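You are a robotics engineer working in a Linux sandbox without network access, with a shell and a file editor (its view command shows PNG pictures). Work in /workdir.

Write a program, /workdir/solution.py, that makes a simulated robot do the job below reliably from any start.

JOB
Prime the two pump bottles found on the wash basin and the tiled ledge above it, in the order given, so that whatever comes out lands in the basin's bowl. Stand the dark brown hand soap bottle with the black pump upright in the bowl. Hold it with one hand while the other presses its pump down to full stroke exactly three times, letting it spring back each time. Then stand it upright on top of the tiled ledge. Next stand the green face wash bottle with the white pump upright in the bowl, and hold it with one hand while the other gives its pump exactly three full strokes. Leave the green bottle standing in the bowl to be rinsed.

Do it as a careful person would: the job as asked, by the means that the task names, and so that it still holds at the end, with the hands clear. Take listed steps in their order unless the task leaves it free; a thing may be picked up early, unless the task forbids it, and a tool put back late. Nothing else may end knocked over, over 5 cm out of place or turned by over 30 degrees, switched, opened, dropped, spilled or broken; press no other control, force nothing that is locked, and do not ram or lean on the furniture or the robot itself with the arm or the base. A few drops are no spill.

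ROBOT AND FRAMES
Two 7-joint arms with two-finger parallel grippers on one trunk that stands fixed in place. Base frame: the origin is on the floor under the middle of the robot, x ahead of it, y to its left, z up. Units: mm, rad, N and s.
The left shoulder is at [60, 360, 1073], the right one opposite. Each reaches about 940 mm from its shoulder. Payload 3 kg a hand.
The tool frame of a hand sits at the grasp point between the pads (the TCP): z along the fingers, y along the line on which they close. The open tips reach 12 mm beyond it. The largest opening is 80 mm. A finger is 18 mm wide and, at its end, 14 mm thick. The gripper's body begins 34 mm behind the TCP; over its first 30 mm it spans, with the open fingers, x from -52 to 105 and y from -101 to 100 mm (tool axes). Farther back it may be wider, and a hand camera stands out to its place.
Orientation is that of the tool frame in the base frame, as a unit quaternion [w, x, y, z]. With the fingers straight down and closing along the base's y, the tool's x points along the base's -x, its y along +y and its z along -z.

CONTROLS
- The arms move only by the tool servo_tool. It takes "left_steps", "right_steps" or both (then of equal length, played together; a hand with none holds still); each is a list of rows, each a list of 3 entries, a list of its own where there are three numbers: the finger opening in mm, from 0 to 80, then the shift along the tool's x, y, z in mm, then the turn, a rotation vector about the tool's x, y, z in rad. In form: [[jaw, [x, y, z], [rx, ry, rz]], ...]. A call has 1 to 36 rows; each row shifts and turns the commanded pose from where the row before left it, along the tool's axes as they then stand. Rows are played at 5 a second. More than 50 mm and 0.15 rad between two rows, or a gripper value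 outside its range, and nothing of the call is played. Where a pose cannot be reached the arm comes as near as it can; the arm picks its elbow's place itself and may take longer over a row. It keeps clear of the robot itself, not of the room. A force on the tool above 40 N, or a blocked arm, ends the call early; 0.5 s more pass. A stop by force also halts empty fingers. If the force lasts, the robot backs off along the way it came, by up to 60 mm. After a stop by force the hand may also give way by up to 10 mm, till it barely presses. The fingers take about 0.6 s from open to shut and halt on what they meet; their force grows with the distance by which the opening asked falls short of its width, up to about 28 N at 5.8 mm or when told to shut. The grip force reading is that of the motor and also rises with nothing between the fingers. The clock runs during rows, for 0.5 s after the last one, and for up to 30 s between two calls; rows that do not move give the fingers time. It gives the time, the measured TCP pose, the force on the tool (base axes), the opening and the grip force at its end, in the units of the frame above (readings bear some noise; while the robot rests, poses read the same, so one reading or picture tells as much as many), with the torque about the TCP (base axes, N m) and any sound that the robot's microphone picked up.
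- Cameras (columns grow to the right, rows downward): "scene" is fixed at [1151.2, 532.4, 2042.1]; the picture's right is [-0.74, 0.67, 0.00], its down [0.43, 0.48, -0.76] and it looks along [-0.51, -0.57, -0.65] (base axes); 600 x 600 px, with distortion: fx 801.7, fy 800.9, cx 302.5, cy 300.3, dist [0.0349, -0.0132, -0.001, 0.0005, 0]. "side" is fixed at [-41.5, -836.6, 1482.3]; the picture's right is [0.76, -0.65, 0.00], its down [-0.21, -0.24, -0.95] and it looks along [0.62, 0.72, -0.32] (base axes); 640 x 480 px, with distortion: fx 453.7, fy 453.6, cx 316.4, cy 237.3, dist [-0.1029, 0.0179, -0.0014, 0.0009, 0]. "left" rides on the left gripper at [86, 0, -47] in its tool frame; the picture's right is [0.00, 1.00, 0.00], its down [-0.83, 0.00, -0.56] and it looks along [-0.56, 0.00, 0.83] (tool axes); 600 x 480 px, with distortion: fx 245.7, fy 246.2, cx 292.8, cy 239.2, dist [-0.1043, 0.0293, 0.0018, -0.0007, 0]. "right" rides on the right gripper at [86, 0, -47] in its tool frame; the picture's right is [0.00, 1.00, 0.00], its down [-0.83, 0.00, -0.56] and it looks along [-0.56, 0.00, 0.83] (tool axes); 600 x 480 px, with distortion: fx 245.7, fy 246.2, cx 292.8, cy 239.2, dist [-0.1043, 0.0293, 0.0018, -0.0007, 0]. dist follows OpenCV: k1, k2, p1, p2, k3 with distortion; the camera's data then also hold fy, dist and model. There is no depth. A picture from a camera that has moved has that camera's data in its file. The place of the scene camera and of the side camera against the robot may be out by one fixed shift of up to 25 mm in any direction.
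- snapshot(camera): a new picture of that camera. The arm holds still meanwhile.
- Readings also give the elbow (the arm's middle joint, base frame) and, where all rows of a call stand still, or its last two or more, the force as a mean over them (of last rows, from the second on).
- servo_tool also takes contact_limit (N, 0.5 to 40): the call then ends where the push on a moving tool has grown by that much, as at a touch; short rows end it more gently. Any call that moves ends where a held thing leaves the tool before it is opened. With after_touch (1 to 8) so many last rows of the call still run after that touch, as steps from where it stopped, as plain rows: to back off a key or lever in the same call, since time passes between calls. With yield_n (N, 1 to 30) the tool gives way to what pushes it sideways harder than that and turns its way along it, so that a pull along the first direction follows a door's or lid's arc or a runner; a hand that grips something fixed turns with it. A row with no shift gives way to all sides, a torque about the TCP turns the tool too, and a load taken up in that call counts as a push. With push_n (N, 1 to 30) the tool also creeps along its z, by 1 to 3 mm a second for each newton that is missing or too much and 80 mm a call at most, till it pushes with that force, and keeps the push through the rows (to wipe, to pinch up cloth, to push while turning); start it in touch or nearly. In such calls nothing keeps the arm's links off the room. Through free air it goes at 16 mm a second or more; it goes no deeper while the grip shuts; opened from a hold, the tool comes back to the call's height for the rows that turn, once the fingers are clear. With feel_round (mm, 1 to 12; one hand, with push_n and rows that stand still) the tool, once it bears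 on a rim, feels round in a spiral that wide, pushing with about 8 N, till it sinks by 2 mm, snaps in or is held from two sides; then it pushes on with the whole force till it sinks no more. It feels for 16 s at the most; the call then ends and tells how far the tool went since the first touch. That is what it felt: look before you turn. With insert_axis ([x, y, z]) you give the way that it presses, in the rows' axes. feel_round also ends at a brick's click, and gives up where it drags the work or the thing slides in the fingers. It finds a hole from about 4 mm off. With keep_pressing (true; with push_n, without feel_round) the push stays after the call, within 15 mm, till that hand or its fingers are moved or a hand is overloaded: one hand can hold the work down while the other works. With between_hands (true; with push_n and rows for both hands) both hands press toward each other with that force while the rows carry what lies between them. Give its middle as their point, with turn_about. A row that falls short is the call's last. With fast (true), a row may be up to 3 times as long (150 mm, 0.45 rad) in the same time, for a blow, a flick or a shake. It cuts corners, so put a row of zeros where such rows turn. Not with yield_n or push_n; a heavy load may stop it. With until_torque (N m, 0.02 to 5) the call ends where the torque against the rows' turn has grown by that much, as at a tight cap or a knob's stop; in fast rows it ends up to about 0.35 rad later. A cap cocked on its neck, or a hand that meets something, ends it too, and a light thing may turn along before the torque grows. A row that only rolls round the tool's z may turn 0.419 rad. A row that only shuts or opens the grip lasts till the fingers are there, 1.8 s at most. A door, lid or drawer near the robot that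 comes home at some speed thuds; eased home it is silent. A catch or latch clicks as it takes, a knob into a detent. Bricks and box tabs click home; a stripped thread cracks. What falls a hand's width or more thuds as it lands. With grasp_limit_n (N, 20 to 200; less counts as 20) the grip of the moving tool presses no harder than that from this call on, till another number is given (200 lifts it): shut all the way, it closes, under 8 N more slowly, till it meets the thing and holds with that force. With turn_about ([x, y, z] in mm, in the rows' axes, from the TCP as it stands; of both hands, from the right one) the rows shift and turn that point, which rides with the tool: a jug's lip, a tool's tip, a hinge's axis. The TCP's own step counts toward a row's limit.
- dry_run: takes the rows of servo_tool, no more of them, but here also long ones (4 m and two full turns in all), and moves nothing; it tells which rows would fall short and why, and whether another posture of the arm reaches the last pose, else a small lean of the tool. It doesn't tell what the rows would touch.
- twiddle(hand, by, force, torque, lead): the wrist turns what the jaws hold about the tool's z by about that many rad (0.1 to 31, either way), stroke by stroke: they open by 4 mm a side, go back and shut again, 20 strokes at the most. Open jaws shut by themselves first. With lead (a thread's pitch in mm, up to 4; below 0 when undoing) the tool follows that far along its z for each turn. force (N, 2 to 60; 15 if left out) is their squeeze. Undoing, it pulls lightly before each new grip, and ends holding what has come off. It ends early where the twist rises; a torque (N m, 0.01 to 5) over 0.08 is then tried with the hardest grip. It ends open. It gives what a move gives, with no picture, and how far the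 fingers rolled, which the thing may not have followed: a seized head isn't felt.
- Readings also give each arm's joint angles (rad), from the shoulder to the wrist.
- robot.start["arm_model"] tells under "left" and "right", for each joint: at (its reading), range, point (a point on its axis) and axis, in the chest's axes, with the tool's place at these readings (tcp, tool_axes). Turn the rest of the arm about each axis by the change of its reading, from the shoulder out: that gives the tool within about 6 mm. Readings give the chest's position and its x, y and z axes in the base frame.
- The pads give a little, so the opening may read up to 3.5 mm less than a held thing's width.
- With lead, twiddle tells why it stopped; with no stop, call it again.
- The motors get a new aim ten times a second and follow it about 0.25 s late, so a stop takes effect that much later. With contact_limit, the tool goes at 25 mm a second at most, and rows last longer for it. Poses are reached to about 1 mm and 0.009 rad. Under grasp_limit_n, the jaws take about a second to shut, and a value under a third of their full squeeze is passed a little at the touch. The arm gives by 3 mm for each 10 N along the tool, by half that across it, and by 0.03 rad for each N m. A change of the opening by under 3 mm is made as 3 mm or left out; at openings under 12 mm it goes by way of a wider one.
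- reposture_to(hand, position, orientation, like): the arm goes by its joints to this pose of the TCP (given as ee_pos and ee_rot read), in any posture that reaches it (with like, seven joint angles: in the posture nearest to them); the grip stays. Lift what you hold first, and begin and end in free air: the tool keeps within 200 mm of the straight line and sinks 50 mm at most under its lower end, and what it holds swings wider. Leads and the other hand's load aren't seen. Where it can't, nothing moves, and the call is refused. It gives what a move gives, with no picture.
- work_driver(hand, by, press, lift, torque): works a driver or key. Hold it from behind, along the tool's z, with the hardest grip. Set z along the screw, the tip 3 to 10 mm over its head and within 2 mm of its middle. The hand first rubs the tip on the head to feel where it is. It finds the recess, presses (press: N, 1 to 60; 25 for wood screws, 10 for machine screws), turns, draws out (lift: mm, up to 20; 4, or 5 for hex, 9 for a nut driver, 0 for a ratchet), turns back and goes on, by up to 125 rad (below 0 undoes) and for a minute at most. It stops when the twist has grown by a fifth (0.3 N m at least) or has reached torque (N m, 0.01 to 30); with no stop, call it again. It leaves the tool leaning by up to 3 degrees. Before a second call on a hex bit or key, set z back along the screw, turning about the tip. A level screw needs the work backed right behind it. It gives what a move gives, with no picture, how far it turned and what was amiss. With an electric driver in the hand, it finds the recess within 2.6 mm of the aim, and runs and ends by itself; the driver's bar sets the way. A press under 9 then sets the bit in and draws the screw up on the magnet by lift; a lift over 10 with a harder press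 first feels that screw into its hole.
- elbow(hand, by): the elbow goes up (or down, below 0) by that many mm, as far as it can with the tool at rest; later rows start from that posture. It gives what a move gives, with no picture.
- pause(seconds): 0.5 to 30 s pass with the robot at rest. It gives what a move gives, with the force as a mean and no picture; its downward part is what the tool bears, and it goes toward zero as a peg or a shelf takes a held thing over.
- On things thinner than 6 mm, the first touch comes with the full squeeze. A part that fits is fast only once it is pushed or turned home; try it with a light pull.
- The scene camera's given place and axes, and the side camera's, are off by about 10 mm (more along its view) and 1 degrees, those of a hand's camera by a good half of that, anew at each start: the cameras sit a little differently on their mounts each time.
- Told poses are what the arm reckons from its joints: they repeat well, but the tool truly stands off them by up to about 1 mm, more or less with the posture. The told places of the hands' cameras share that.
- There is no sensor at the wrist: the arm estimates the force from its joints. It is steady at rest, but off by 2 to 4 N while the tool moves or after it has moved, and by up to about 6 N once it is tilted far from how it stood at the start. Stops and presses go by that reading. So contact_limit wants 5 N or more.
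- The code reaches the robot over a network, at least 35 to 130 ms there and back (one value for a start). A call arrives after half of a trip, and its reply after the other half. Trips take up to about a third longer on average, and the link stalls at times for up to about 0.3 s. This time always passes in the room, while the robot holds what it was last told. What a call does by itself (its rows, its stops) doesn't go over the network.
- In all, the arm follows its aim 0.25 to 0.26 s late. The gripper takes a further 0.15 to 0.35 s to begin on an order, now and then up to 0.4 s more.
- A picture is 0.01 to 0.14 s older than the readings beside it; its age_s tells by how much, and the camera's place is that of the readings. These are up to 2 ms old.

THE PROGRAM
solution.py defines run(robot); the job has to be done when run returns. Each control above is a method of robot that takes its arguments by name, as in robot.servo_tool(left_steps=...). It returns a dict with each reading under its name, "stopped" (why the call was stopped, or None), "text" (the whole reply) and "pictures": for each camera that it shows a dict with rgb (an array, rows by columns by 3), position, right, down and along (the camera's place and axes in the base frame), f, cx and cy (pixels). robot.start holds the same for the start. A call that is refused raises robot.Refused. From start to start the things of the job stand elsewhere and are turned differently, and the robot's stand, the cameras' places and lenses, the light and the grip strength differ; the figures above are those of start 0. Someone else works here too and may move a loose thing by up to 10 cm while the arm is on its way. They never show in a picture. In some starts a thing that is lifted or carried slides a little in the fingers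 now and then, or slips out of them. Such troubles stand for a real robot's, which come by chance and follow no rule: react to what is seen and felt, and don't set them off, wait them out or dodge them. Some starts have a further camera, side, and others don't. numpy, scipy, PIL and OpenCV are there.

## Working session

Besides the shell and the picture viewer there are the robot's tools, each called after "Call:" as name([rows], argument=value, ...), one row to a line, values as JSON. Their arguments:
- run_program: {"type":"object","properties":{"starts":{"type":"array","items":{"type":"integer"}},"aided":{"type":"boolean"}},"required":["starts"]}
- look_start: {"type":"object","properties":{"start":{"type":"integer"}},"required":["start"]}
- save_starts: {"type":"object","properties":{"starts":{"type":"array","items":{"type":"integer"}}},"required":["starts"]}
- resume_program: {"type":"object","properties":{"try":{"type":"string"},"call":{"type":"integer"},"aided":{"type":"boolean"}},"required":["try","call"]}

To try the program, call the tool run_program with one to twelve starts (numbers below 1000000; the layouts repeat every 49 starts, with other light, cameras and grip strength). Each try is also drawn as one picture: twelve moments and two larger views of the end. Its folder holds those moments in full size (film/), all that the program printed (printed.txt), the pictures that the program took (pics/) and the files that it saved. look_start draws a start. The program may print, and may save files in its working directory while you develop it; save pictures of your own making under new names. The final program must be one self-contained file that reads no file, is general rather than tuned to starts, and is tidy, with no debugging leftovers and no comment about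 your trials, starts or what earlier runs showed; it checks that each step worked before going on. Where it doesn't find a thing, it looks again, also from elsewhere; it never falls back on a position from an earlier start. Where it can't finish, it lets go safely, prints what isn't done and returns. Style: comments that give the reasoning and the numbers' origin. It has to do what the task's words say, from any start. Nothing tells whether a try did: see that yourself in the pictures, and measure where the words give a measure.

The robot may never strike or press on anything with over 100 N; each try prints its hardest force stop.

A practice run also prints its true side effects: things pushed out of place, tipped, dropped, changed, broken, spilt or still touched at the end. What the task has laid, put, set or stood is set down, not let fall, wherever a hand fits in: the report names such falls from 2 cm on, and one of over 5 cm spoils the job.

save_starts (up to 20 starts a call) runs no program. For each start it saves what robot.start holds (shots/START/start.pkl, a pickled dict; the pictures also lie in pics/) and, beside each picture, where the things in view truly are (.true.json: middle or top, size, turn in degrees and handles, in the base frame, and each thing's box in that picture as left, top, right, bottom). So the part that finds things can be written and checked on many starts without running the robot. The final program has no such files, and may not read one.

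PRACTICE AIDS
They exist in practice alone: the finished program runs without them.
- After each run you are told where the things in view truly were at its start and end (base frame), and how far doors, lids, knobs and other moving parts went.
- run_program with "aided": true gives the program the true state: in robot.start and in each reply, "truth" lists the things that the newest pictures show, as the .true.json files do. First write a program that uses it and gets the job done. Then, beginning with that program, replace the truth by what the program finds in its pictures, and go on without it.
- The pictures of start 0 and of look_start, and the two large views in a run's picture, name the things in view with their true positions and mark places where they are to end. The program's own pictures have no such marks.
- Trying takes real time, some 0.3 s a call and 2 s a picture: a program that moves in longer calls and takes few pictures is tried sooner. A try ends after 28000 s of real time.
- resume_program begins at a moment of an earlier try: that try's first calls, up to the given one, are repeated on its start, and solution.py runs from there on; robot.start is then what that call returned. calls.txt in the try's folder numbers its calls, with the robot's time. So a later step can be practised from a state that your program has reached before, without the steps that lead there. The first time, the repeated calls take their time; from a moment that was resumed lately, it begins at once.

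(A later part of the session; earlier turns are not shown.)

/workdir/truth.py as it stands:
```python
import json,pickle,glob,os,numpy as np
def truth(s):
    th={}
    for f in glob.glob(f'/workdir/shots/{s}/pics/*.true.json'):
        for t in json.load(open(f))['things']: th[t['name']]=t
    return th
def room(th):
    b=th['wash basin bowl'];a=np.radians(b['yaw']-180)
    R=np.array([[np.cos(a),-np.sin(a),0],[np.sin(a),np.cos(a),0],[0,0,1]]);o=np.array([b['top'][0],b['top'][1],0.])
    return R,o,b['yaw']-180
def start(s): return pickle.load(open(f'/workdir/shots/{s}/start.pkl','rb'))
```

```bash
cd /workdir && cat src/4_arms.py src/6_job.py
```

```text
# ------------------------------------------------------------------- moving

TRAVEL_STEP = 32.0      # mm to a row in free air: 160 mm and 0.64 rad a second


class Arms:
    """The robot's controls, and the readings that they gave last."""

    def __init__(self, robot):
        self.robot, self.readings = robot, dict(robot.start)
        self.jaw = {hand: 80.0 for hand in HANDS}

    def call(self, name, **arguments):
        try:
            reply = getattr(self.robot, name)(**arguments)
        except self.robot.Refused as refusal:
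            raise Setback(f"{name} was refused: {refusal}") from None
        self.readings.update(reply)
        return reply

    def joints(self, hand):
        return np.array(self.readings[hand + "_joint angles"], float)

    def tool(self, hand):
        w, x, y, z = self.readings[hand + "_ee_rot"]
        return pose(Rotation.from_quat([x, y, z, w]).as_matrix(), self.readings[hand + "_ee_pos"])

    def opening(self, hand):
        return self.readings[hand + "_opening"]

    def lift_force(self, hand):
        """Upward force on the tool."""
        return self.readings[hand + "_wrist_force"][2]

    def picture(self, camera):
        return self.call("snapshot", camera=camera)["pictures"][camera]

    def play(self, hand, steps, **limits):
        """Play pose steps, each in the tool's own axes; returns why that was stopped, or None."""
        rows = [[self.jaw[hand], step[:3, 3].tolist(), Rotation.from_matrix(step[:3, :3]).as_rotvec().tolist()]
                for step in steps]
        for i in range(0, len(rows), 36):
            stopped = self.call("servo_tool", **{hand + "_steps": rows[i:i + 36]}, **limits)["stopped"]
            if stopped:
                return stopped
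        return None

    def set_jaw(self, hand, jaw):
        """The fingers need up to 0.75 s to begin and 0.6 s to move: six rows and the call's half second."""
        self.jaw[hand] = float(jaw)
        self.play(hand, [pose()] * 6)

    def try_glide(self, hand, way, step=20.0, **limits):
        """Go in straight lines through the poses, step mm (or step / 250 rad) to a row."""
        poses = [self.tool(hand)]
        for goal in way:
            length = max(norm(goal[:3, 3] - poses[-1][:3, 3]), 250 * norm(turn_between(poses[-1], goal)))
            poses += between(poses[-1], goal, int(length / step) + 1)
        return self.play(hand, [inv(a) @ b for a, b in zip(poses, poses[1:])], **limits)

    def glide(self, hand, way, step=20.0, **limits):
        """As try_glide, but the last pose has to be reached."""
        stopped = self.try_glide(hand, way, step, **limits)
        miss = norm(self.tool(hand)[:3, 3] - way[-1][:3, 3])
        if stopped or miss > 12:
            raise Setback(f"the {hand} hand stayed {miss:.0f} mm short: {stopped}")

# ------------------------------------------------------------------ the job

class Job:
    STROKES = 3
    ROUNDS = 9          # moves and mishaps allowed until a bottle is where it should be
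    FULL_PUSH = 29.0    # N; a pump takes 25 N at most, and the arm stops itself at 40 N
    GIVE = 0.3          # mm by which the arm gives for each N along the tool

    def __init__(self, robot):
        self.arms = Arms(robot)
        self.eyes = Eyes(self.arms)
        self.bottles = the_bottles()
        self.plan = None
        self.way_out = {hand: [] for hand in HANDS}     # poses that lead back to free air
        self.strokes = {bottle.name: 0 for bottle in self.bottles}

    def others(self, bottle):
        return [other for other in self.bottles if other is not bottle]

    # Going there and back.

    def withdraw(self, hand):
        way, self.way_out[hand] = self.way_out[hand], []
        if way:
            self.arms.glide(hand, way)

    def park(self, hand):
        self.withdraw(hand)
        for _ in range(4):
            if np.abs(self.arms.joints(hand) - PARKED).max() < 0.35:
                return
            way = self.plan.homeward(hand, self.plan.around(hand, self.bottles))
            print('  home', hand, self.arms.joints(hand), way is not None)  # DEV
            if way is not None:
                self.arms.glide(hand, way, step=TRAVEL_STEP)
        if norm(self.arms.tool(hand)[:3, 3] - tool_pose(hand, PARKED)[:3, 3]) > 50:
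            raise GiveUp(f"the {hand} arm finds no way back")

    def go_to_stage(self, hand, visit):
        self.arms.jaw[hand] = float(visit.jaw)
        self.arms.glide(hand, visit.way[:-2], step=TRAVEL_STEP)
        off = np.abs(self.arms.joints(hand) - visit.track[sum(Planner.TRAVEL)]).max()
        print('  stage', hand, 'off %.2f' % off, 'merit %.0f' % visit.merit)  # DEV
        if off > 0.25:
            raise Setback(f"the {hand} arm took up another posture than planned")
        self.way_out[hand] = [visit.way[-3]]

    def take_hold(self, hand, visit, bottle, width):
        """Bring the open hand round the bottle, looking on the way, and shut it."""
        arms, planned, target = self.arms, bottle.pose, visit.way[-1]
        self.go_to_stage(hand, visit)
        for short in (STAND_OFF, 28):
            arms.glide(hand, [backed(target, short)])
            if not self.eyes.look(bottle, hand):
                raise Setback(f"the {bottle.name} bottle isn't where it was")
            shift = bottle.pose[:3, 3] - planned[:3, 3]
            if norm(shift) > 10 or abs(wrap(heading(bottle.pose) - heading(planned))) > rad(15):
                raise Setback(f"the {bottle.name} bottle isn't where it was")
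            target = shifted(visit.way[-1], shift)
            self.way_out[hand] = [backed(target, STAND_OFF), visit.way[-3]]
        arms.glide(hand, [target], step=8)
        arms.set_jaw(hand, 0)
        print('  grip', hand, visit.jaw, arms.opening(hand), arms.readings[hand + '_grasp_force'], arms.readings[hand + '_wrist_force'])  # DEV
        if not width - 5 < arms.opening(hand) < width + 4:
            arms.set_jaw(hand, visit.jaw)
            raise Setback(f"the fingers missed the {bottle.name} bottle")
        return shift

    # Carrying.

    def set_down(self, hand, end):
        arms = self.arms
        arms.glide(hand, [shifted(end, HOVER * UP)], step=8)
        stopped = arms.try_glide(hand, [shifted(end, -8 * UP)], step=2, contact_limit=6)
        print('  down', stopped and stopped[:30], arms.tool(hand)[:3, 3] - end[:3, 3], arms.readings[hand + '_wrist_force'], arms.opening(hand))  # DEV
        if not stopped:
            raise Setback("the bottle met no ground")

    def move(self, bottle, transfer):
        arms, hand = self.arms, transfer.hand
        shift = self.take_hold(hand, transfer.visit, bottle, transfer.width)
        lift, via, over, end = transfer.carry
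        arms.glide(hand, [shifted(lift, shift)], step=8)
        print('  lifted', arms.opening(hand), arms.readings[hand + '_wrist_force'])  # DEV
        arms.glide(hand, [via, over], step=16)
        self.set_down(hand, end)
        bottle.pose = end @ inv(transfer.tool)
        arms.set_jaw(hand, transfer.visit.jaw)
        self.way_out[hand] = transfer.away[1:]
        arms.glide(hand, [backed(arms.tool(hand), STAND_OFF)], step=12)
        seen = self.eyes.look(bottle, hand)
        print('  placed', (inv(end @ inv(transfer.tool)) @ bottle.pose)[:3, 3], '%.0f' % np.degrees(heading(inv(end @ inv(transfer.tool)) @ bottle.pose)))  # DEV
        if not seen:
            raise Setback(f"the {bottle.name} bottle isn't where it was put")

    def bring(self, bottle, places, merits):
        """Stand the bottle at one of the places or, failing that, where it is easier to take."""
        others = self.others(bottle)
        transfer = self.plan.transfer(bottle, places, merits - merits.max(), others)
        if transfer is None:
            print('  SPARE')  # DEV
            transfer = self.plan.transfer(bottle, *self.plan.spare_places(bottle, others), others)
        if transfer is None:
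            raise Setback(f"no way was found to take the {bottle.name} bottle")
        print('-- move', bottle.name, transfer.hand, 'm%.0f' % transfer.merit, DESC(self.plan.room, transfer.visit.way[-1]), DESC(self.plan.room, transfer.carry[-1]), self.arms.readings['t'])  # DEV
        self.move(bottle, transfer)

    # Pumping.

    def stroke(self, hand, bottom, bottle):
        """Press the pump to its stop, which the tool should meet at the pose bottom, and let it up."""
        arms, free = self.arms, self.arms.lift_force(hand)
        try:
            arms.try_glide(hand, [shifted(bottom, -4 * UP)], step=3)
            for _ in range(8):
                push, height = arms.lift_force(hand) - free, arms.tool(hand)[2, 3] - bottom[2, 3]
                print('    push %.1f %.1f' % (push, height), end='')  # DEV
                if push > self.FULL_PUSH or height < -5:
                    break
                arms.try_glide(hand, [shifted(arms.tool(hand), -self.GIVE * (self.FULL_PUSH + 3 - push) * UP)], step=2)
            self.eyes.peek(bottle)  # DEV
        finally:
            arms.try_glide(hand, [shifted(bottom, (Bottle.STROKE + 8 + self.GIVE * self.FULL_PUSH) * UP)], step=4)
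        return push > self.FULL_PUSH and abs(height) < 3

    def prime(self, bottle, priming):
        arms, holder, presser = self.arms, priming.hand, OTHER[priming.hand]
        print('-- prime', holder, 'm%.0f' % priming.merit, DESC(self.plan.room, priming.hold.way[-1]), DESC(self.plan.room, priming.press.way[-1]), self.arms.readings['t'])  # DEV
        shift = self.take_hold(holder, priming.hold, bottle, 2 * bottle.collar[2])
        try:
            stage, above, bottom = priming.press.way[-3:]
            bottom = shifted(bottom, shift)
            self.go_to_stage(presser, priming.press)
            self.way_out[presser] = [above, stage]
            arms.glide(presser, [above])
            arms.glide(presser, [shifted(bottom, (Bottle.STROKE + 8) * UP)], step=8)
            while self.strokes[bottle.name] < self.STROKES:
                if not self.stroke(presser, bottom, bottle):
                    raise Setback("the pump wasn't felt to reach its stop")
                self.strokes[bottle.name] += 1
        finally:
            self.park(presser)
            arms.set_jaw(holder, priming.hold.jaw)

    # The steps.

    def stands_in_bowl(self, bottle):
        u, v, z = apply(inv(self.plan.room), bottle.pose[:3, 3])
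        return abs(z - BOWL_Z) < 10 and abs(u) < 65 and abs(v) < 115

    def stands_on_ledge(self, bottle):
        u, _, z = apply(inv(self.plan.room), bottle.pose[:3, 3])
        return abs(z - LEDGE_Z) < 10 and u > WALL_U + 35

    def work_until(self, done, step, bottle):
        for _ in range(self.ROUNDS):
            try:
                for hand in HANDS:
                    self.park(hand)
                if done(bottle):
                    return
                step(bottle)
            except Setback as setback:
                print(f"Trying again: {setback}")
                self.eyes.look(bottle, 'scene')  # DEV
        raise GiveUp(f"too many setbacks with the {bottle.name} bottle")

    def towards_primed(self, bottle):
        others = self.others(bottle)
        primings = self.plan.primings(bottle, bottle.pose, others) if self.stands_in_bowl(bottle) else []
        if primings:
            self.prime(bottle, primings[0])
        else:
            self.bring(bottle, *self.plan.bowl_places(bottle, others))

    def towards_ledge(self, bottle):
        self.bring(bottle, *self.plan.ledge_places(self.others(bottle)))

    def primed(self, bottle):
        return self.strokes[bottle.name] == self.STROKES

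    def do(self):
        soap, wash = self.bottles
        self.plan = Planner(self.eyes.find_room(), self.arms.joints, np.random.default_rng(0))
        for bottle in self.bottles:
            self.eyes.place(bottle)
        self.work_until(self.primed, self.towards_primed, soap)
        self.work_until(self.stands_on_ledge, self.towards_ledge, soap)
        self.work_until(self.primed, self.towards_primed, wash)


def run(robot):
    job = Job(robot)
    try:
        job.do()
    except GiveUp as reason:
        print("Not finished:", reason)
```

```bash
cd /workdir; cat dev/stub.py dev/devhook.py dev/fake.py build.py dev/common.py; tail -30 view/f0.txt view/f1.txt; ls runs
```

```text
class Eyes:
    def __init__(self, arms):
        self.arms=arms;self.th={}
        self.read(arms.readings)
    def read(self,r):
        for t in r.get('truth',[]): self.th[t['name']]=t
    def find_room(self):
        b=self.th['wash basin bowl'];self.room=pose(rot(2,rad(b['yaw']-180)),b['top'][:2]+[0]);return self.room
    def place(self,bottle):
        t=self.th[bottle.name+' bottle'];a=-152 if bottle.name=='hand soap' else -90
        if t['tilt']>2: print('  truth',t)
        if t['tilt']>20: raise GiveUp('fallen')
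        bottle.pose=pose(rot(2,rad(t['yaw']+a)),t['centre'][:2]+[t['foot_top_z'][0]])
    def look(self,bottle,camera):
        self.arms.picture(camera);self.read(self.arms.readings);self.place(bottle);return True
    def peek(self,bottle):
        self.look(bottle,'scene');print('   now',self.th[bottle.name+' pump']['now'])

import pickle as _pickle, time as _time, traceback as _tb
np.set_printoptions(precision=1, suppress=True, linewidth=200)
_LOG = []
def DESC(room,T):
    T=inv(room)@T;z=T[:3,2];return '(%.0f,%.0f,%.0f b%.0f t%.0f %s)'%(*T[:3,3],np.degrees(np.arctan2(z[1],z[0])),np.degrees(np.arcsin(-np.clip(z[2],-1,1))),'top' if T[2,0]>0 else 'und')
_call0, _run0 = Arms.call, run
def _call(self, name, **k):
    q0 = {h: self.joints(h) for h in HANDS}
    try:
        r = _call0(self, name, **k)
    except Setback as e:
        print('  REFUSED', len(_LOG), str(e)[:200]); raise
    _LOG.append((name, k, dict(r)))
    return r
Arms.call = _call
def run(robot):
    try: _run0(robot)
    except Exception: _tb.print_exc(); print(_tb.format_exc()[-900:])
    finally:
        print('calls', len(_LOG), 'cpu %.0f' % _time.process_time())
        _pickle.dump((robot.start, _LOG), open('log.pkl', 'wb'))
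"""kinematic stand-in for the robot: python3 dev/fake.py [-v] [-r] starts..."""
import sys,io,contextlib,time,os;sys.path[:0]=['/workdir','/workdir/dev']
import glob
parts=[p for p in sorted(glob.glob('/workdir/src/[1-9]_*.py')) if '/5_' not in p];parts.insert(-1,'/workdir/dev/stub.py')
for p in parts: exec(compile(open(p).read(),p,'exec'))
exec(open('/workdir/dev/devhook.py').read().split('_call0')[0])
from truth import truth,start
NAMES=(('hand soap',-152),('face wash',-90))
class Fake:
    class Refused(Exception): pass
    def __init__(s,n,rand=False):
        s.th=truth(n%49);st=start(n%49);s.rng=np.random.default_rng(n);s.t=0;s.calls=0
        b=s.th['wash basin bowl'];s.room=pose(rot(2,rad(b['yaw']-180)),b['top'][:2]+[0]);s.B=the_bottles()
        for b,(nm,a) in zip(s.B,NAMES):
            t=s.th[nm+' bottle'];b.pose=pose(rot(2,rad(t['yaw']+a)),t['centre'][:2]+[t['foot_top_z'][0]]);b.n=0;b.down=False
        if rand:
            U=s.rng.uniform
            s.B[0].pose=s.room@pose(rot(2,U(-4,4)),(U(195,255),U(-255,-50) if U()<.85 else U(80,190),DECK_Z));s.B[1].pose=s.room@pose(rot(2,U(-4,4)),(U(317,420),U(-230,240),LEDGE_Z))
        s.q={h:np.array(st[h+'_joint angles']) for h in HANDS};s.cmd={h:tool_pose(h,s.q[h]) for h in HANDS};s.open={h:80. for h in HANDS};s.held={h:None for h in HANDS};s.F={h:0 for h in HANDS}
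        s.worst=(99,);s.start=s.reply()
    def reply(s,stopped=None):
        r=dict(t=round(s.t,1),stopped=stopped,pictures={})
        for h in HANDS:
            T=tool_pose(h,s.q[h]);x,y,z,w=Rotation.from_matrix(T[:3,:3]).as_quat()
            r.update({h+'_ee_pos':T[:3,3]+s.rng.normal(0,.3,3),h+'_ee_rot':[w,x,y,z],h+'_joint angles':s.q[h],h+'_opening':round(s.open[h],1),h+'_grasp_force':30*(s.held[h] is not None),h+'_wrist_force':np.array([0,0,s.F[h]])+s.rng.normal(0,.7,3)})
        r['truth']=[s.th['wash basin bowl']]
        for b,(nm,a) in zip(s.B,NAMES):
            r['truth']+=[dict(name=nm+' bottle',centre=list(b.pose[:3,3]),yaw=np.degrees(heading(b.pose))-a,tilt=0,foot_top_z=[b.pose[2,3]]),dict(name=nm+' pump',now=11*b.down)]
        return r
    def snapshot(s,camera): r=s.reply();r['pictures'][camera]=None;return r
    def pause(s,seconds): s.t+=seconds;return s.reply()
    def ground(s,p):
        u,v,z=apply(inv(s.room),p);return LEDGE_Z if u>290 else DECK_Z if u>160 else BOWL_Z
    def servo_tool(s,contact_limit=None,**k):
        s.calls+=1;(key,rows),=k.items();h=key[:-6];s.t+=.7;stop=None;track=[];drift=s.rng.normal(0,.03)
        assert 1<=len(rows)<=36
        for j,d,r in rows:
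            assert norm(d)<=50 and norm(r)<=.15 and 0<=j<=80
            s.t+=.2;s.cmd[h]=s.cmd[h]@pose(Rotation.from_rotvec(r).as_matrix(),d);T=s.cmd[h];s.F[h]=0
            if s.held[h] and j>s.open[h]+3: b=s.held[h][0];s.held[h]=None;b.pose=pose(rot(2,heading(b.pose)),(*b.pose[:2,3],s.ground(b.pose[:3,3])))
            if not s.held[h]:
                for b in s.B:
                    p=apply(inv(b.pose),apply(T,(0,0,3)))
                    if j==0 and s.open[h]>30 and norm(p[:2])<8 and 60<p[2]<140: s.held[h]=(b,inv(T)@b.pose);s.open[h]=2*b.collar[2] if p[2]>110 else 2*b.half_axes[1]
                if not s.held[h]: s.open[h]=j
            if s.held[h]:
                b,g=s.held[h];foot=(T@g)[:3,3];pen=s.ground(foot)-foot[2]
                if pen>0 and pen<60:
                    T=shifted(T,pen*UP);s.F[h]=pen/.2
                b.pose=T@g
            elif s.open[h]<5:
                for b in s.B:
                    low=moved(T,hand_balls(0)[-16:]);low=low[np.argmin(low[:,2]-low[:,3])];p=apply(inv(b.pose),low[:3]-low[3]*UP)
                    if norm(p[:2])<16 and p[2]<b.top:
                        pen=b.top-11-p[2];s.F[h]=max(pen/.3,min((b.top-p[2])/.3,15));T=shifted(T,s.F[h]*.3*UP)
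                        if pen>4.5 and not b.down: b.down=True;b.n+=1
                    elif norm(p[:2])<16: b.down=False
            Tm=MIRROR@T@MIRROR if h=='left' else T;q=s.q[h][None]
            q0=q
            for G in between(frames('right',q)[:,8],Tm[None],2)+[Tm[None]]:
                X,J=jacobian(q);q=q+least_change(J,np.c_[(G[:,:3,3]-X[:,:3,3])/300,turn_between(X,G)])
            n=np.linalg.svd(J[0].T)[2][-1];q=q+n*np.sign(n[0])*drift*norm(q-q0)*(3 if abs(q[0,1])<.25 else .7)
            if joint_room(q)[0]<-.0 : stop='joint end';print('  JOINT END',q);s.cmd[h]=tool_pose(h,s.q[h]);break
            s.q[h]=q[0];track.append(q[0])
            if contact_limit and s.F[h]>contact_limit or s.F[h]>40: stop='the force on the tool changed';s.cmd[h]=T;s.F[h]=0;break
        if track:
            ob=Obstacles(s.room);Q=np.array(track);g=ob.whole_gap(h,Q,s.open[h]).min()
            for b in s.B:
                if not any(x and x[0] is b for x in s.held.values()): g=min(g,Obstacles(pose(p=(5000,0,0)),moved(b.pose,b.balls)).whole_gap(h,Q,s.open[h]).min())
            g=min(g,ball_gap(robot_balls(h,Q,s.open[h])[:,:-16],robot_balls(OTHER[h],s.q[OTHER[h]],s.open[OTHER[h]])[0]).min())
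            s.worst=min(s.worst,(round(float(g),1),s.calls))
        return s.reply(stop)
if __name__=='__main__':
  for n in [int(a) for a in sys.argv[1:] if a[0]!='-']:
    f=Fake(n,'-r' in sys.argv);t=time.time();out=io.StringIO()
    with contextlib.redirect_stdout(sys.stdout if '-v' in sys.argv else out): run(f)
    o=out.getvalue();ok=[b.n for b in f.B]==[3,3] and f.B[0].pose[2,3]==LEDGE_Z and f.B[1].pose[2,3]==BOWL_Z
    print(n,'OK' if ok else 'FAIL','t%.0f cpu%.0f calls%d'%(f.t,time.time()-t,f.calls),'gap',f.worst,' '.join(__import__('re').findall(r' m(-?\d+) ',o)),'off',max(__import__('re').findall(r'off (\S+)',o)),[l.strip()[:70] for l in o.splitlines() if l[:3] in('Try','Not') or 'SPARE' in l or 'END' in l],flush=True)
"""python3 build.py final|dev|stub"""
import sys,glob,re
mode=sys.argv[1];parts=sorted(glob.glob('/workdir/src/[1-9]_*.py'))
if mode=='stub': parts=[p for p in parts if '/5_' not in p];parts.insert(-1,'/workdir/dev/stub.py')
text='\n'.join(open(p).read().rstrip('\n')+'\n' for p in parts)
if mode=='final': text=''.join(l for l in text.splitlines(True) if '# DEV' not in l)
else: text+=open('/workdir/dev/devhook.py').read()
text=re.sub(r'\n{2,}(# -{10})',r'\n\n\n\1',text)
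compile(text,'solution.py','exec');open('/workdir/solution.py','w').write(text);print(mode,text.count('\n'),'lines')
import sys,glob,time,pickle,os;sys.path[:0]=['/workdir','/workdir/dev']
exec(''.join(open(f).read() for f in sorted(glob.glob('/workdir/src/[1-9]_*.py'))))
from truth import truth,start
np.set_printoptions(precision=2,suppress=True,linewidth=220)
def true_poses(th):
    b=th['wash basin bowl'];room=pose(rot(2,rad(b['yaw']-180)),b['top'][:2]+[0]);out=[]
    for n,a in(('hand soap',-152),('face wash',-90)):
        t=th[n+' bottle'];out.append(pose(rot(2,rad(t['yaw']+a)),t['centre'][:2]+[t['foot_top_z'][0]]))
    return room,out
def desc(room,T):
    T=inv(room)@T;z=T[:3,2];return '(%4.0f,%4.0f,%4.0f b%4.0f t%2.0f %s)'%(*T[:3,3],np.degrees(np.arctan2(z[1],z[0])),np.degrees(np.arcsin(-z[2])),'top' if T[2,0]>0 else 'und')
004_start48
005_start48
006_start2
007_start2
008_start2
009_start2
010_start2
011_start2
012_start25
012_start26
012_start3
012_start4tail: option used in invalid context -- 3
```

```bash
cd /workdir && cat truth.py kin.py ortho.py mont.py dev/ba.py; ls shots/0 shots/0/pics; cat shots/0/pics/*scene.true.json | head -80; cat shots/0/pics/*scene.json
```

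```text
import json,pickle,glob,os,numpy as np
def truth(s):
    th={}
    for f in glob.glob(f'/workdir/shots/{s}/pics/*.true.json'):
        for t in json.load(open(f))['things']: th[t['name']]=t
    return th
def room(th):
    b=th['wash basin bowl'];a=np.radians(b['yaw']-180)
    R=np.array([[np.cos(a),-np.sin(a),0],[np.sin(a),np.cos(a),0],[0,0,1]]);o=np.array([b['top'][0],b['top'][1],0.])
    return R,o,b['yaw']-180
def start(s): return pickle.load(open(f'/workdir/shots/{s}/start.pkl','rb'))
import numpy as np
from scipy.spatial.transform import Rotation as Rot
DH=[(0,333,0),(0,0,-90),(0,316,90),(82.5,0,90),(-82.5,384,-90),(0,0,90),(88,0,90)]
def frames(side,q):
    s=1 if side=='right' else -1
    qp=[s*q[0],q[1],s*q[2],-q[3],s*q[4],np.pi-q[5],s*q[6]+np.pi/4]
    T=np.eye(4);T[:3,3]=[60,-360*s,740];out=[T]
    for (a,d,al),t in zip(DH,qp):
        ca,sa=np.cos(np.radians(al)),np.sin(np.radians(al));c,n=np.cos(t),np.sin(t)
        T=T@np.array([[c,-n,0,a],[n*ca,c*ca,-sa,-d*sa],[n*sa,c*sa,ca,d*ca],[0,0,0,1]]);out.append(T)
    H=np.eye(4);H[:3,:3]=Rot.from_euler('z',135,degrees=True).as_matrix();H[2,3]=207
    out.append(T@H);return out
def project(p,P):
    import cv2
    R=np.array([p['right'],p['down'],p['along']]);X=(np.atleast_2d(P)-p['position'])@R.T
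    x,y=X[:,0]/X[:,2],X[:,1]/X[:,2];k1,k2,p1,p2,k3=p['dist'];r=x*x+y*y;g=1+k1*r+k2*r*r+k3*r**3
    return np.c_[p['f']*(x*g+2*p1*x*y+p2*(r+2*x*x))+p['cx'],p['fy']*(y*g+p1*(r+2*y*y)+2*p2*x*y)+p['cy']],X[:,2]
from truth import *;from kin import project
import cv2
def warp(p,P,shape):
    uv,d=project(p,P);R=np.array([p['right'],p['down'],p['along']]);X=(P-p['position'])@R.T
    h,w=p['rgb'].shape[:2]
    ok=(d>10)&(np.hypot(X[:,0],X[:,1])<1.7*d)&(uv[:,0]>0)&(uv[:,0]<w-1)&(uv[:,1]>0)&(uv[:,1]<h-1)
    im=cv2.remap(p['rgb'],uv[:,0].reshape(shape).astype('f4'),uv[:,1].reshape(shape).astype('f4'),cv2.INTER_LINEAR)
    return im,ok.reshape(shape)
def grid(im,xs,ys,step=100):
    im=im.copy()
    for i,x in enumerate(xs):
        if x%step==0: cv2.line(im,(i,0),(i,8),(0,0,255));cv2.putText(im,str(int(x)),(i-12,20),0,.4,(0,0,255));im[::6,i]=(0,0,255)
    for i,y in enumerate(ys):
        if y%step==0: cv2.putText(im,str(int(y)),(2,i-2),0,.4,(0,0,255));im[i,::6]=(0,0,255)
    return im
if __name__=='__main__':
  out=[]
  for kind,val,A,B,cams in(('z',880,np.arange(800,-700,-2),np.arange(500,-300,-2),('left','right')),('z',1195,np.arange(500,-1000,-2),np.arange(600,200,-2),('left','right')),('u',440,np.arange(800,-700,-2),np.arange(1900,1100,-2),('scene','side'))):
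    a,b=np.meshgrid(A,B);P=np.c_[b.ravel(),a.ravel(),np.full(a.size,val)] if kind=='z' else np.c_[np.full(a.size,val),a.ravel(),b.ravel()]
    S=[]
    for s in range(49):
        st=start(s);R,o,_=room(truth(s))
        for c in cams:
            im,ok=warp(st['pictures'][c],P@R.T+o,a.shape);im=im.astype('f2');im[~ok]=np.nan;S.append(im)
    S=np.array(S);m=np.concatenate([np.nanmedian(S[:,i:i+50].astype('f4'),0) for i in range(0,S.shape[1],50)])
    out.append(grid(np.ascontiguousarray(np.nan_to_num(m).astype('u1')[...,::-1]),A,B))
  cv2.imwrite('view/a.png',cv2.resize(np.vstack(out),None,fx=1.5,fy=1.5,interpolation=cv2.INTER_CUBIC))
import sys,cv2,numpy as np
def mont(ims,cols,w,h,labels=None):
    rows=(len(ims)+cols-1)//cols
    M=np.zeros((rows*h,cols*w,3),np.uint8)
    for i,im in enumerate(ims):
        s=min(w/im.shape[1],h/im.shape[0])
        r=cv2.resize(im,None,fx=s,fy=s,interpolation=cv2.INTER_AREA if s<1 else cv2.INTER_CUBIC)[:h,:w]
        if labels: cv2.putText(r,str(labels[i]),(4,16),0,0.55,(0,0,255),2)
        M[i//cols*h:i//cols*h+r.shape[0],i%cols*w:i%cols*w+r.shape[1]]=r
    return M
if __name__=='__main__':
    out,cols,w,h=sys.argv[1],int(sys.argv[2]),int(sys.argv[3]),int(sys.argv[4])
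    fs=sys.argv[5:]
    cv2.imwrite(out,mont([cv2.imread(f) for f in fs],cols,w,h,[f.replace('shots/','').replace('/pics/','/')[-24:-4] for f in fs]))
import sys;sys.path[:0]=['/workdir','/workdir/dev']
from core0 import *
np.set_printoptions(precision=2,suppress=True,linewidth=200)
def tool(st,h): return pose(Rot.from_quat(st[h+'_ee_rot'],scalar_first=True).as_matrix(),st[h+'_ee_pos'])
def campose(p):
    u,_,vt=np.linalg.svd(np.c_[p['right'],p['down'],p['along']]);return pose(u@vt,p['position'])
def views(run,h):
    st,log=pickle.load(open(run+'/log.pkl','rb'));cur=dict(st);out=[(st['pictures'][h],dict(cur))]
    for name,k,r in log:
        cur.update(r)
        if h in r.get('pictures',{}): out.append((r['pictures'][h],dict(cur)))
    return out
def K(p): return np.array([[p['f'],0,p['cx']],[0,p['fy'],p['cy']],[0,0,1]])
def rays(p,uv):
    x=cv2.undistortPointsIter(np.asarray(uv,'f8').reshape(-1,1,2),K(p),p['dist'],None,None,(3,50,1e-9)).reshape(-1,2);return unit(np.c_[x,np.ones(len(x))])
def delta(x): return pose(Rot.from_rotvec(np.radians(x[3:6])).as_matrix(),x[:3])
def pads(p):
    g=cv2.GaussianBlur(p['rgb'].astype('f4').mean(2),(0,0),.7);out=[]
    for x0,x1 in((90,260),(330,510)):
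        r=g[280:430,x0:x1];m=(r<(np.percentile(r,4)+np.percentile(r,60))/2+8).astype('u1');m=cv2.morphologyEx(m,cv2.MORPH_OPEN,np.ones((7,7)))
        n,l,s,c=cv2.connectedComponentsWithStats(m);i=1+np.argmax(s[1:,4]);out.append(list(c[i]+[x0,280])+[s[i,4]])
    return np.array(out)
def ba(V,show=True):
    sift=cv2.SIFT_create(contrastThreshold=.02);F=[]
    for p,st in V:
        g=cv2.resize(cv2.cvtColor(p['rgb'],cv2.COLOR_RGB2GRAY),None,fx=2,fy=2,interpolation=cv2.INTER_CUBIC);m=np.full(g.shape,255,'u1');m[600:]=0;m[600:800,480:700]=255
        k,d=sift.detectAndCompute(g,m);F.append((rays(p,(np.array([a.pt for a in k])+.5)/2-.5-.125),d,campose(p)))
    M=[]
    for i in range(len(F)):
        for j in range(i):
            if np.linalg.norm(F[i][2][:3,3]-F[j][2][:3,3])<15: continue
            for a,b in cv2.BFMatcher().knnMatch(F[i][1],F[j][1],k=2):
                if a.distance<.7*b.distance: M.append((F[i][0][a.queryIdx],F[j][0][a.trainIdx],F[i][2],F[j][2]))
    A,B,TA,TB=[np.array(x) for x in zip(*M)]
    def res(x):
        Ta,Tb=TA@delta(x),TB@delta(x);a=np.einsum('nij,nj->ni',Ta[:,:3,:3],A);b=np.einsum('nij,nj->ni',Tb[:,:3,:3],B);t=unit(Tb[:,:3,3]-Ta[:,:3,3])
        return 245*(np.cross(a,b)*t).sum(1)/np.sqrt((np.cross(t,a)**2).sum(1)+(np.cross(t,b)**2).sum(1))
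    x=np.zeros(6)
    for sc in(5,2,.7,.4): x=least_squares(res,x,loss='cauchy',f_scale=sc).x
    r=res(x);ok=np.abs(r)<1.2
    J=least_squares(lambda x:res(x)[ok],x).jac
    if show:print(len(M),ok.sum(),r[ok].std(),x,np.sqrt(np.diag(inv(J.T@J)))*r[ok].std())
    return x
if __name__=='__main__':
  for h in HANDS:
    V=views('runs/005_start48',h)
    print(np.array([(inv(tool(st,h))@campose(p))[:3,3] for p,st in V]).T)
    x=ba(V);C=CAM@delta(x)
    P=np.array([pads(p) for p,st in V[:11]]);P=np.median(P,0);print(P)
    d=rays(V[0][0],P[:,:2])@C[:3,:3].T
    for y in(43,44,45,46): print(y,C[:3,3]+d*((np.array([-y,y])-C[1,3])/d[:,1])[:,None])
    np.save(f'dev/x48{h}.npy',x)
shots/0:
pics
start.pkl

shots/0/pics:
000_left.json
000_left.png
000_left.true.json
000_right.json
000_right.png
000_right.true.json
000_scene.json
000_scene.png
000_scene.true.json
000_side.json
000_side.png
000_side.true.json
{"time_s": 0.0, "things": [{"name": "hand soap bottle", "centre": [440.0, -375.0, 949.0], "size": [68.0, 49.0, 139.0], "yaw": 63.0, "tilt": 0, "foot_top_z": [880.0, 1019.0], "box": [252, 333, 279, 399]}, {"name": "wash basin bowl", "top": [400.0, -110.0, 766.0], "size": [200.0, 300.0], "yaw": 135.0}, {"name": "hand soap pump", "centre": [440.0, -381.0, 1041.0], "handles": [[440.0, -375.0, 1046.0]], "moves": "slides", "axis": [0.0, 0.0, -1.0], "now": -0.0, "shut_open": [0.0, 11.0], "box": [249, 319, 271, 337]}, {"name": "tiled ledge", "top": [424.0, -636.0, 1195.0], "size": [180.0, 1440.0], "yaw": 135.0}, {"name": "face wash bottle", "centre": [704.0, -375.0, 1261.0], "size": [64.0, 64.0, 132.0], "yaw": 153.0, "tilt": 0, "foot_top_z": [1195.0, 1327.0], "box": [106, 256, 155, 340]}, {"name": "face wash pump", "centre": [706.0, -371.0, 1349.0], "handles": [[704.0, -375.0, 1355.0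]], "moves": "slides", "axis": [0.0, 0.0, -1.0], "now": -0.0, "shut_open": [0.0, 11.0], "box": [112, 244, 130, 268]}]}{"position": [1151.2, 532.4, 2042.1], "right": [-0.7439, 0.6683, 0.0], "down": [0.4323, 0.4812, -0.7626], "along": [-0.5097, -0.5673, -0.6468], "f": 801.7, "cx": 302.5, "cy": 300.3, "fy": 800.9, "dist": [0.0349, -0.0132, -0.001, 0.0005, 0], "model": "radial", "age_s": 0.126}
```

```bash
cd /workdir && cat view/f0.txt view/f1.txt | cut -c1-200; python3 mont.py view/a.png 4 450 400 shots/0/pics/000_{scene,side,left,right}.png shots/3/pics/000_{scene,left,right}.png shots/4/pics/000_scene.png shots/7/pics/000_{scene,left,right}.png shots/9/pics/000_scene.png
```

```text
0 OK t267 cpu57 calls95 gap (11.0, 66) 119 142 122 109 130 off 0.21 []
2 OK t284 cpu87 calls98 gap (10.1, 23) 108 137 138 119 117 138 off 0.28 ['Trying again: the right arm took up another posture than planned']
4 OK t331 cpu66 calls114 gap (5.8, 61) 70 112 140 117 109 138 off 0.23 ['SPARE']
6 OK t270 cpu48 calls92 gap (6.3, 57) 119 142 122 80 136 off 0.15 []
8 OK t308 cpu76 calls106 gap (4.6, 80) 112 111 141 144 119 113 141 off 0.38 ['Trying again: the right arm took up another posture than planned', 'Trying again: the right arm took up another posture th
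10 OK t256 cpu52 calls90 gap (6.4, 6) 110 142 122 101 136 off 0.19 []
12 OK t260 cpu52 calls91 gap (9.3, 56) 111 142 123 115 136 off 0.23 []
14 OK t274 cpu83 calls93 gap (8.2, 59) 117 144 121 107 137 off 0.15 []
16 OK t262 cpu45 calls92 gap (6.3, 7) 88 131 119 115 135 off 0.18 []
18 OK t295 cpu59 calls99 gap (5.7, 7) 92 147 120 117 117 136 off 0.32 ['Trying again: the left arm took up another posture than planned']
20 OK t251 cpu49 calls90 gap (6.7, 70) 111 134 122 107 133 off 0.07 []
22 OK t276 cpu53 calls95 gap (5.9, 8) 117 147 121 102 141 off 0.17 []
24 OK t265 cpu43 calls94 gap (7.2, 93) 116 137 120 112 133 off 0.10 []
26 OK t266 cpu38 calls95 gap (6.2, 58) 91 143 120 104 146 off 0.21 []
28 FAIL t90 cpu30 calls29 gap (4.4, 7) 66 97 off 0.10 ['SPARE', 'Not finished: the left arm finds no way back']
30 OK t285 cpu57 calls105 gap (6.1, 56) 52 109 132 117 111 134 off 0.11 ['SPARE']
32 OK t297 cpu67 calls103 gap (3.2, 6) 93 121 141 121 117 141 off 0.13 ['SPARE']
34 OK t267 cpu52 calls91 gap (9.4, 72) 115 138 120 117 139 off 0.11 ['JOINT END [[-1.1  1.2  2.9  1.8 -0.4  2.5  0.8]]', 'Trying again: the left hand stayed 18 mm short: joint end', 'JOINT END [[-0.7 
36 OK t255 cpu42 calls92 gap (7.0, 71) 116 136 119 111 132 off 0.24 []
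38 OK t296 cpu94 calls97 gap (8.2, 96) 120 120 119 145 123 101 143 off 0.33 ['Trying again: the left arm took up another posture than planned', 'Trying again: the left arm took up another posture than
40 OK t279 cpu59 calls92 gap (9.5, 71) 119 141 122 120 139 138 off 0.27 ['Trying again: the right arm took up another posture than planned']
42 OK t259 cpu44 calls92 gap (6.5, 58) 105 132 120 83 138 off 0.11 []
44 OK t278 cpu53 calls96 gap (8.0, 48) 114 139 120 110 141 off 0.13 []
46 OK t305 cpu58 calls107 gap (3.7, 6) 90 105 137 115 109 134 off 0.25 ['SPARE']
48 OK t275 cpu46 calls95 gap (3.9, 7) 52 133 119 112 140 off 0.13 []
1 FAIL t158 cpu220 calls54 gap (9.0, 44) 114 139 119 off 0.09 ['SPARE', 'Trying again: no way was found to take the face wash bottle', 'SPARE', 'Trying again: no way was found to take the face wash bo
3 OK t302 cpu65 calls99 gap (3.7, 7) 95 142 122 111 143 144 142 off 0.50 ['Trying again: the left arm took up another posture than planned', 'Trying again: the left arm took up another posture than pl
5 OK t401 cpu116 calls140 gap (3.8, 7) 44 77 87 107 135 121 117 132 off 0.13 ['SPARE', 'SPARE', 'SPARE']
7 OK t265 cpu47 calls93 gap (6.1, 7) 111 139 109 93 141 off 0.18 []
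9 OK t292 cpu70 calls102 gap (4.4, 6) 103 139 137 106 101 130 off 0.66 ['Trying again: the right arm took up another posture than planned']
11 OK t296 cpu67 calls98 gap (4.3, 7) 108 141 114 120 120 141 off 0.31 ['Trying again: the left arm took up another posture than planned']
13 OK t312 cpu75 calls105 gap (3.1, 6) 72 118 143 111 90 141 off 0.16 ['SPARE']
15 OK t268 cpu45 calls94 gap (5.9, 59) 113 144 122 104 147 off 0.12 []
17 OK t250 cpu41 calls92 gap (7.6, 57) 115 135 120 117 135 off 0.12 []
19 OK t285 cpu73 calls91 gap (-37.3, 67) 97 142 123 116 117 140 off 0.29 ['Trying again: the left arm took up another posture than planned']
21 OK t260 cpu56 calls90 gap (5.0, 58) 110 142 122 103 141 off 0.19 []
23 OK t253 cpu54 calls91 gap (3.5, 7) 94 138 122 86 137 off 0.03 []
25 OK t258 cpu52 calls90 gap (3.2, 6) 70 133 122 118 140 off 0.16 []
27 OK t276 cpu55 calls92 gap (9.2, 91) 120 140 122 111 137 off 0.17 []
29 OK t259 cpu44 calls92 gap (8.4, 43) 113 140 122 116 139 off 0.12 []
31 OK t266 cpu49 calls91 gap (9.2, 71) 117 141 121 113 135 off 0.15 []
33 OK t263 cpu46 calls93 gap (7.9, 57) 112 135 119 100 130 off 0.18 []
35 OK t289 cpu58 calls99 gap (8.3, 63) 109 144 123 112 141 off 0.06 []
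37 OK t270 cpu56 calls94 gap (5.0, 7) 82 143 121 118 145 off 0.17 []
39 OK t268 cpu49 calls91 gap (7.3, 72) 116 143 118 120 106 136 off 0.26 ['Trying again: the right arm took up another posture than planned']
41 OK t256 cpu43 calls90 gap (4.4, 44) 110 138 115 118 140 off 0.10 []
43 OK t270 cpu59 calls92 gap (9.7, 44) 120 144 122 120 143 off 0.20 []
45 OK t275 cpu52 calls96 gap (13.4, 60) 120 141 122 119 141 off 0.13 []
47 OK t272 cpu41 calls93 gap (6.4, 71) 112 136 120 113 132 off 0.22 []
```

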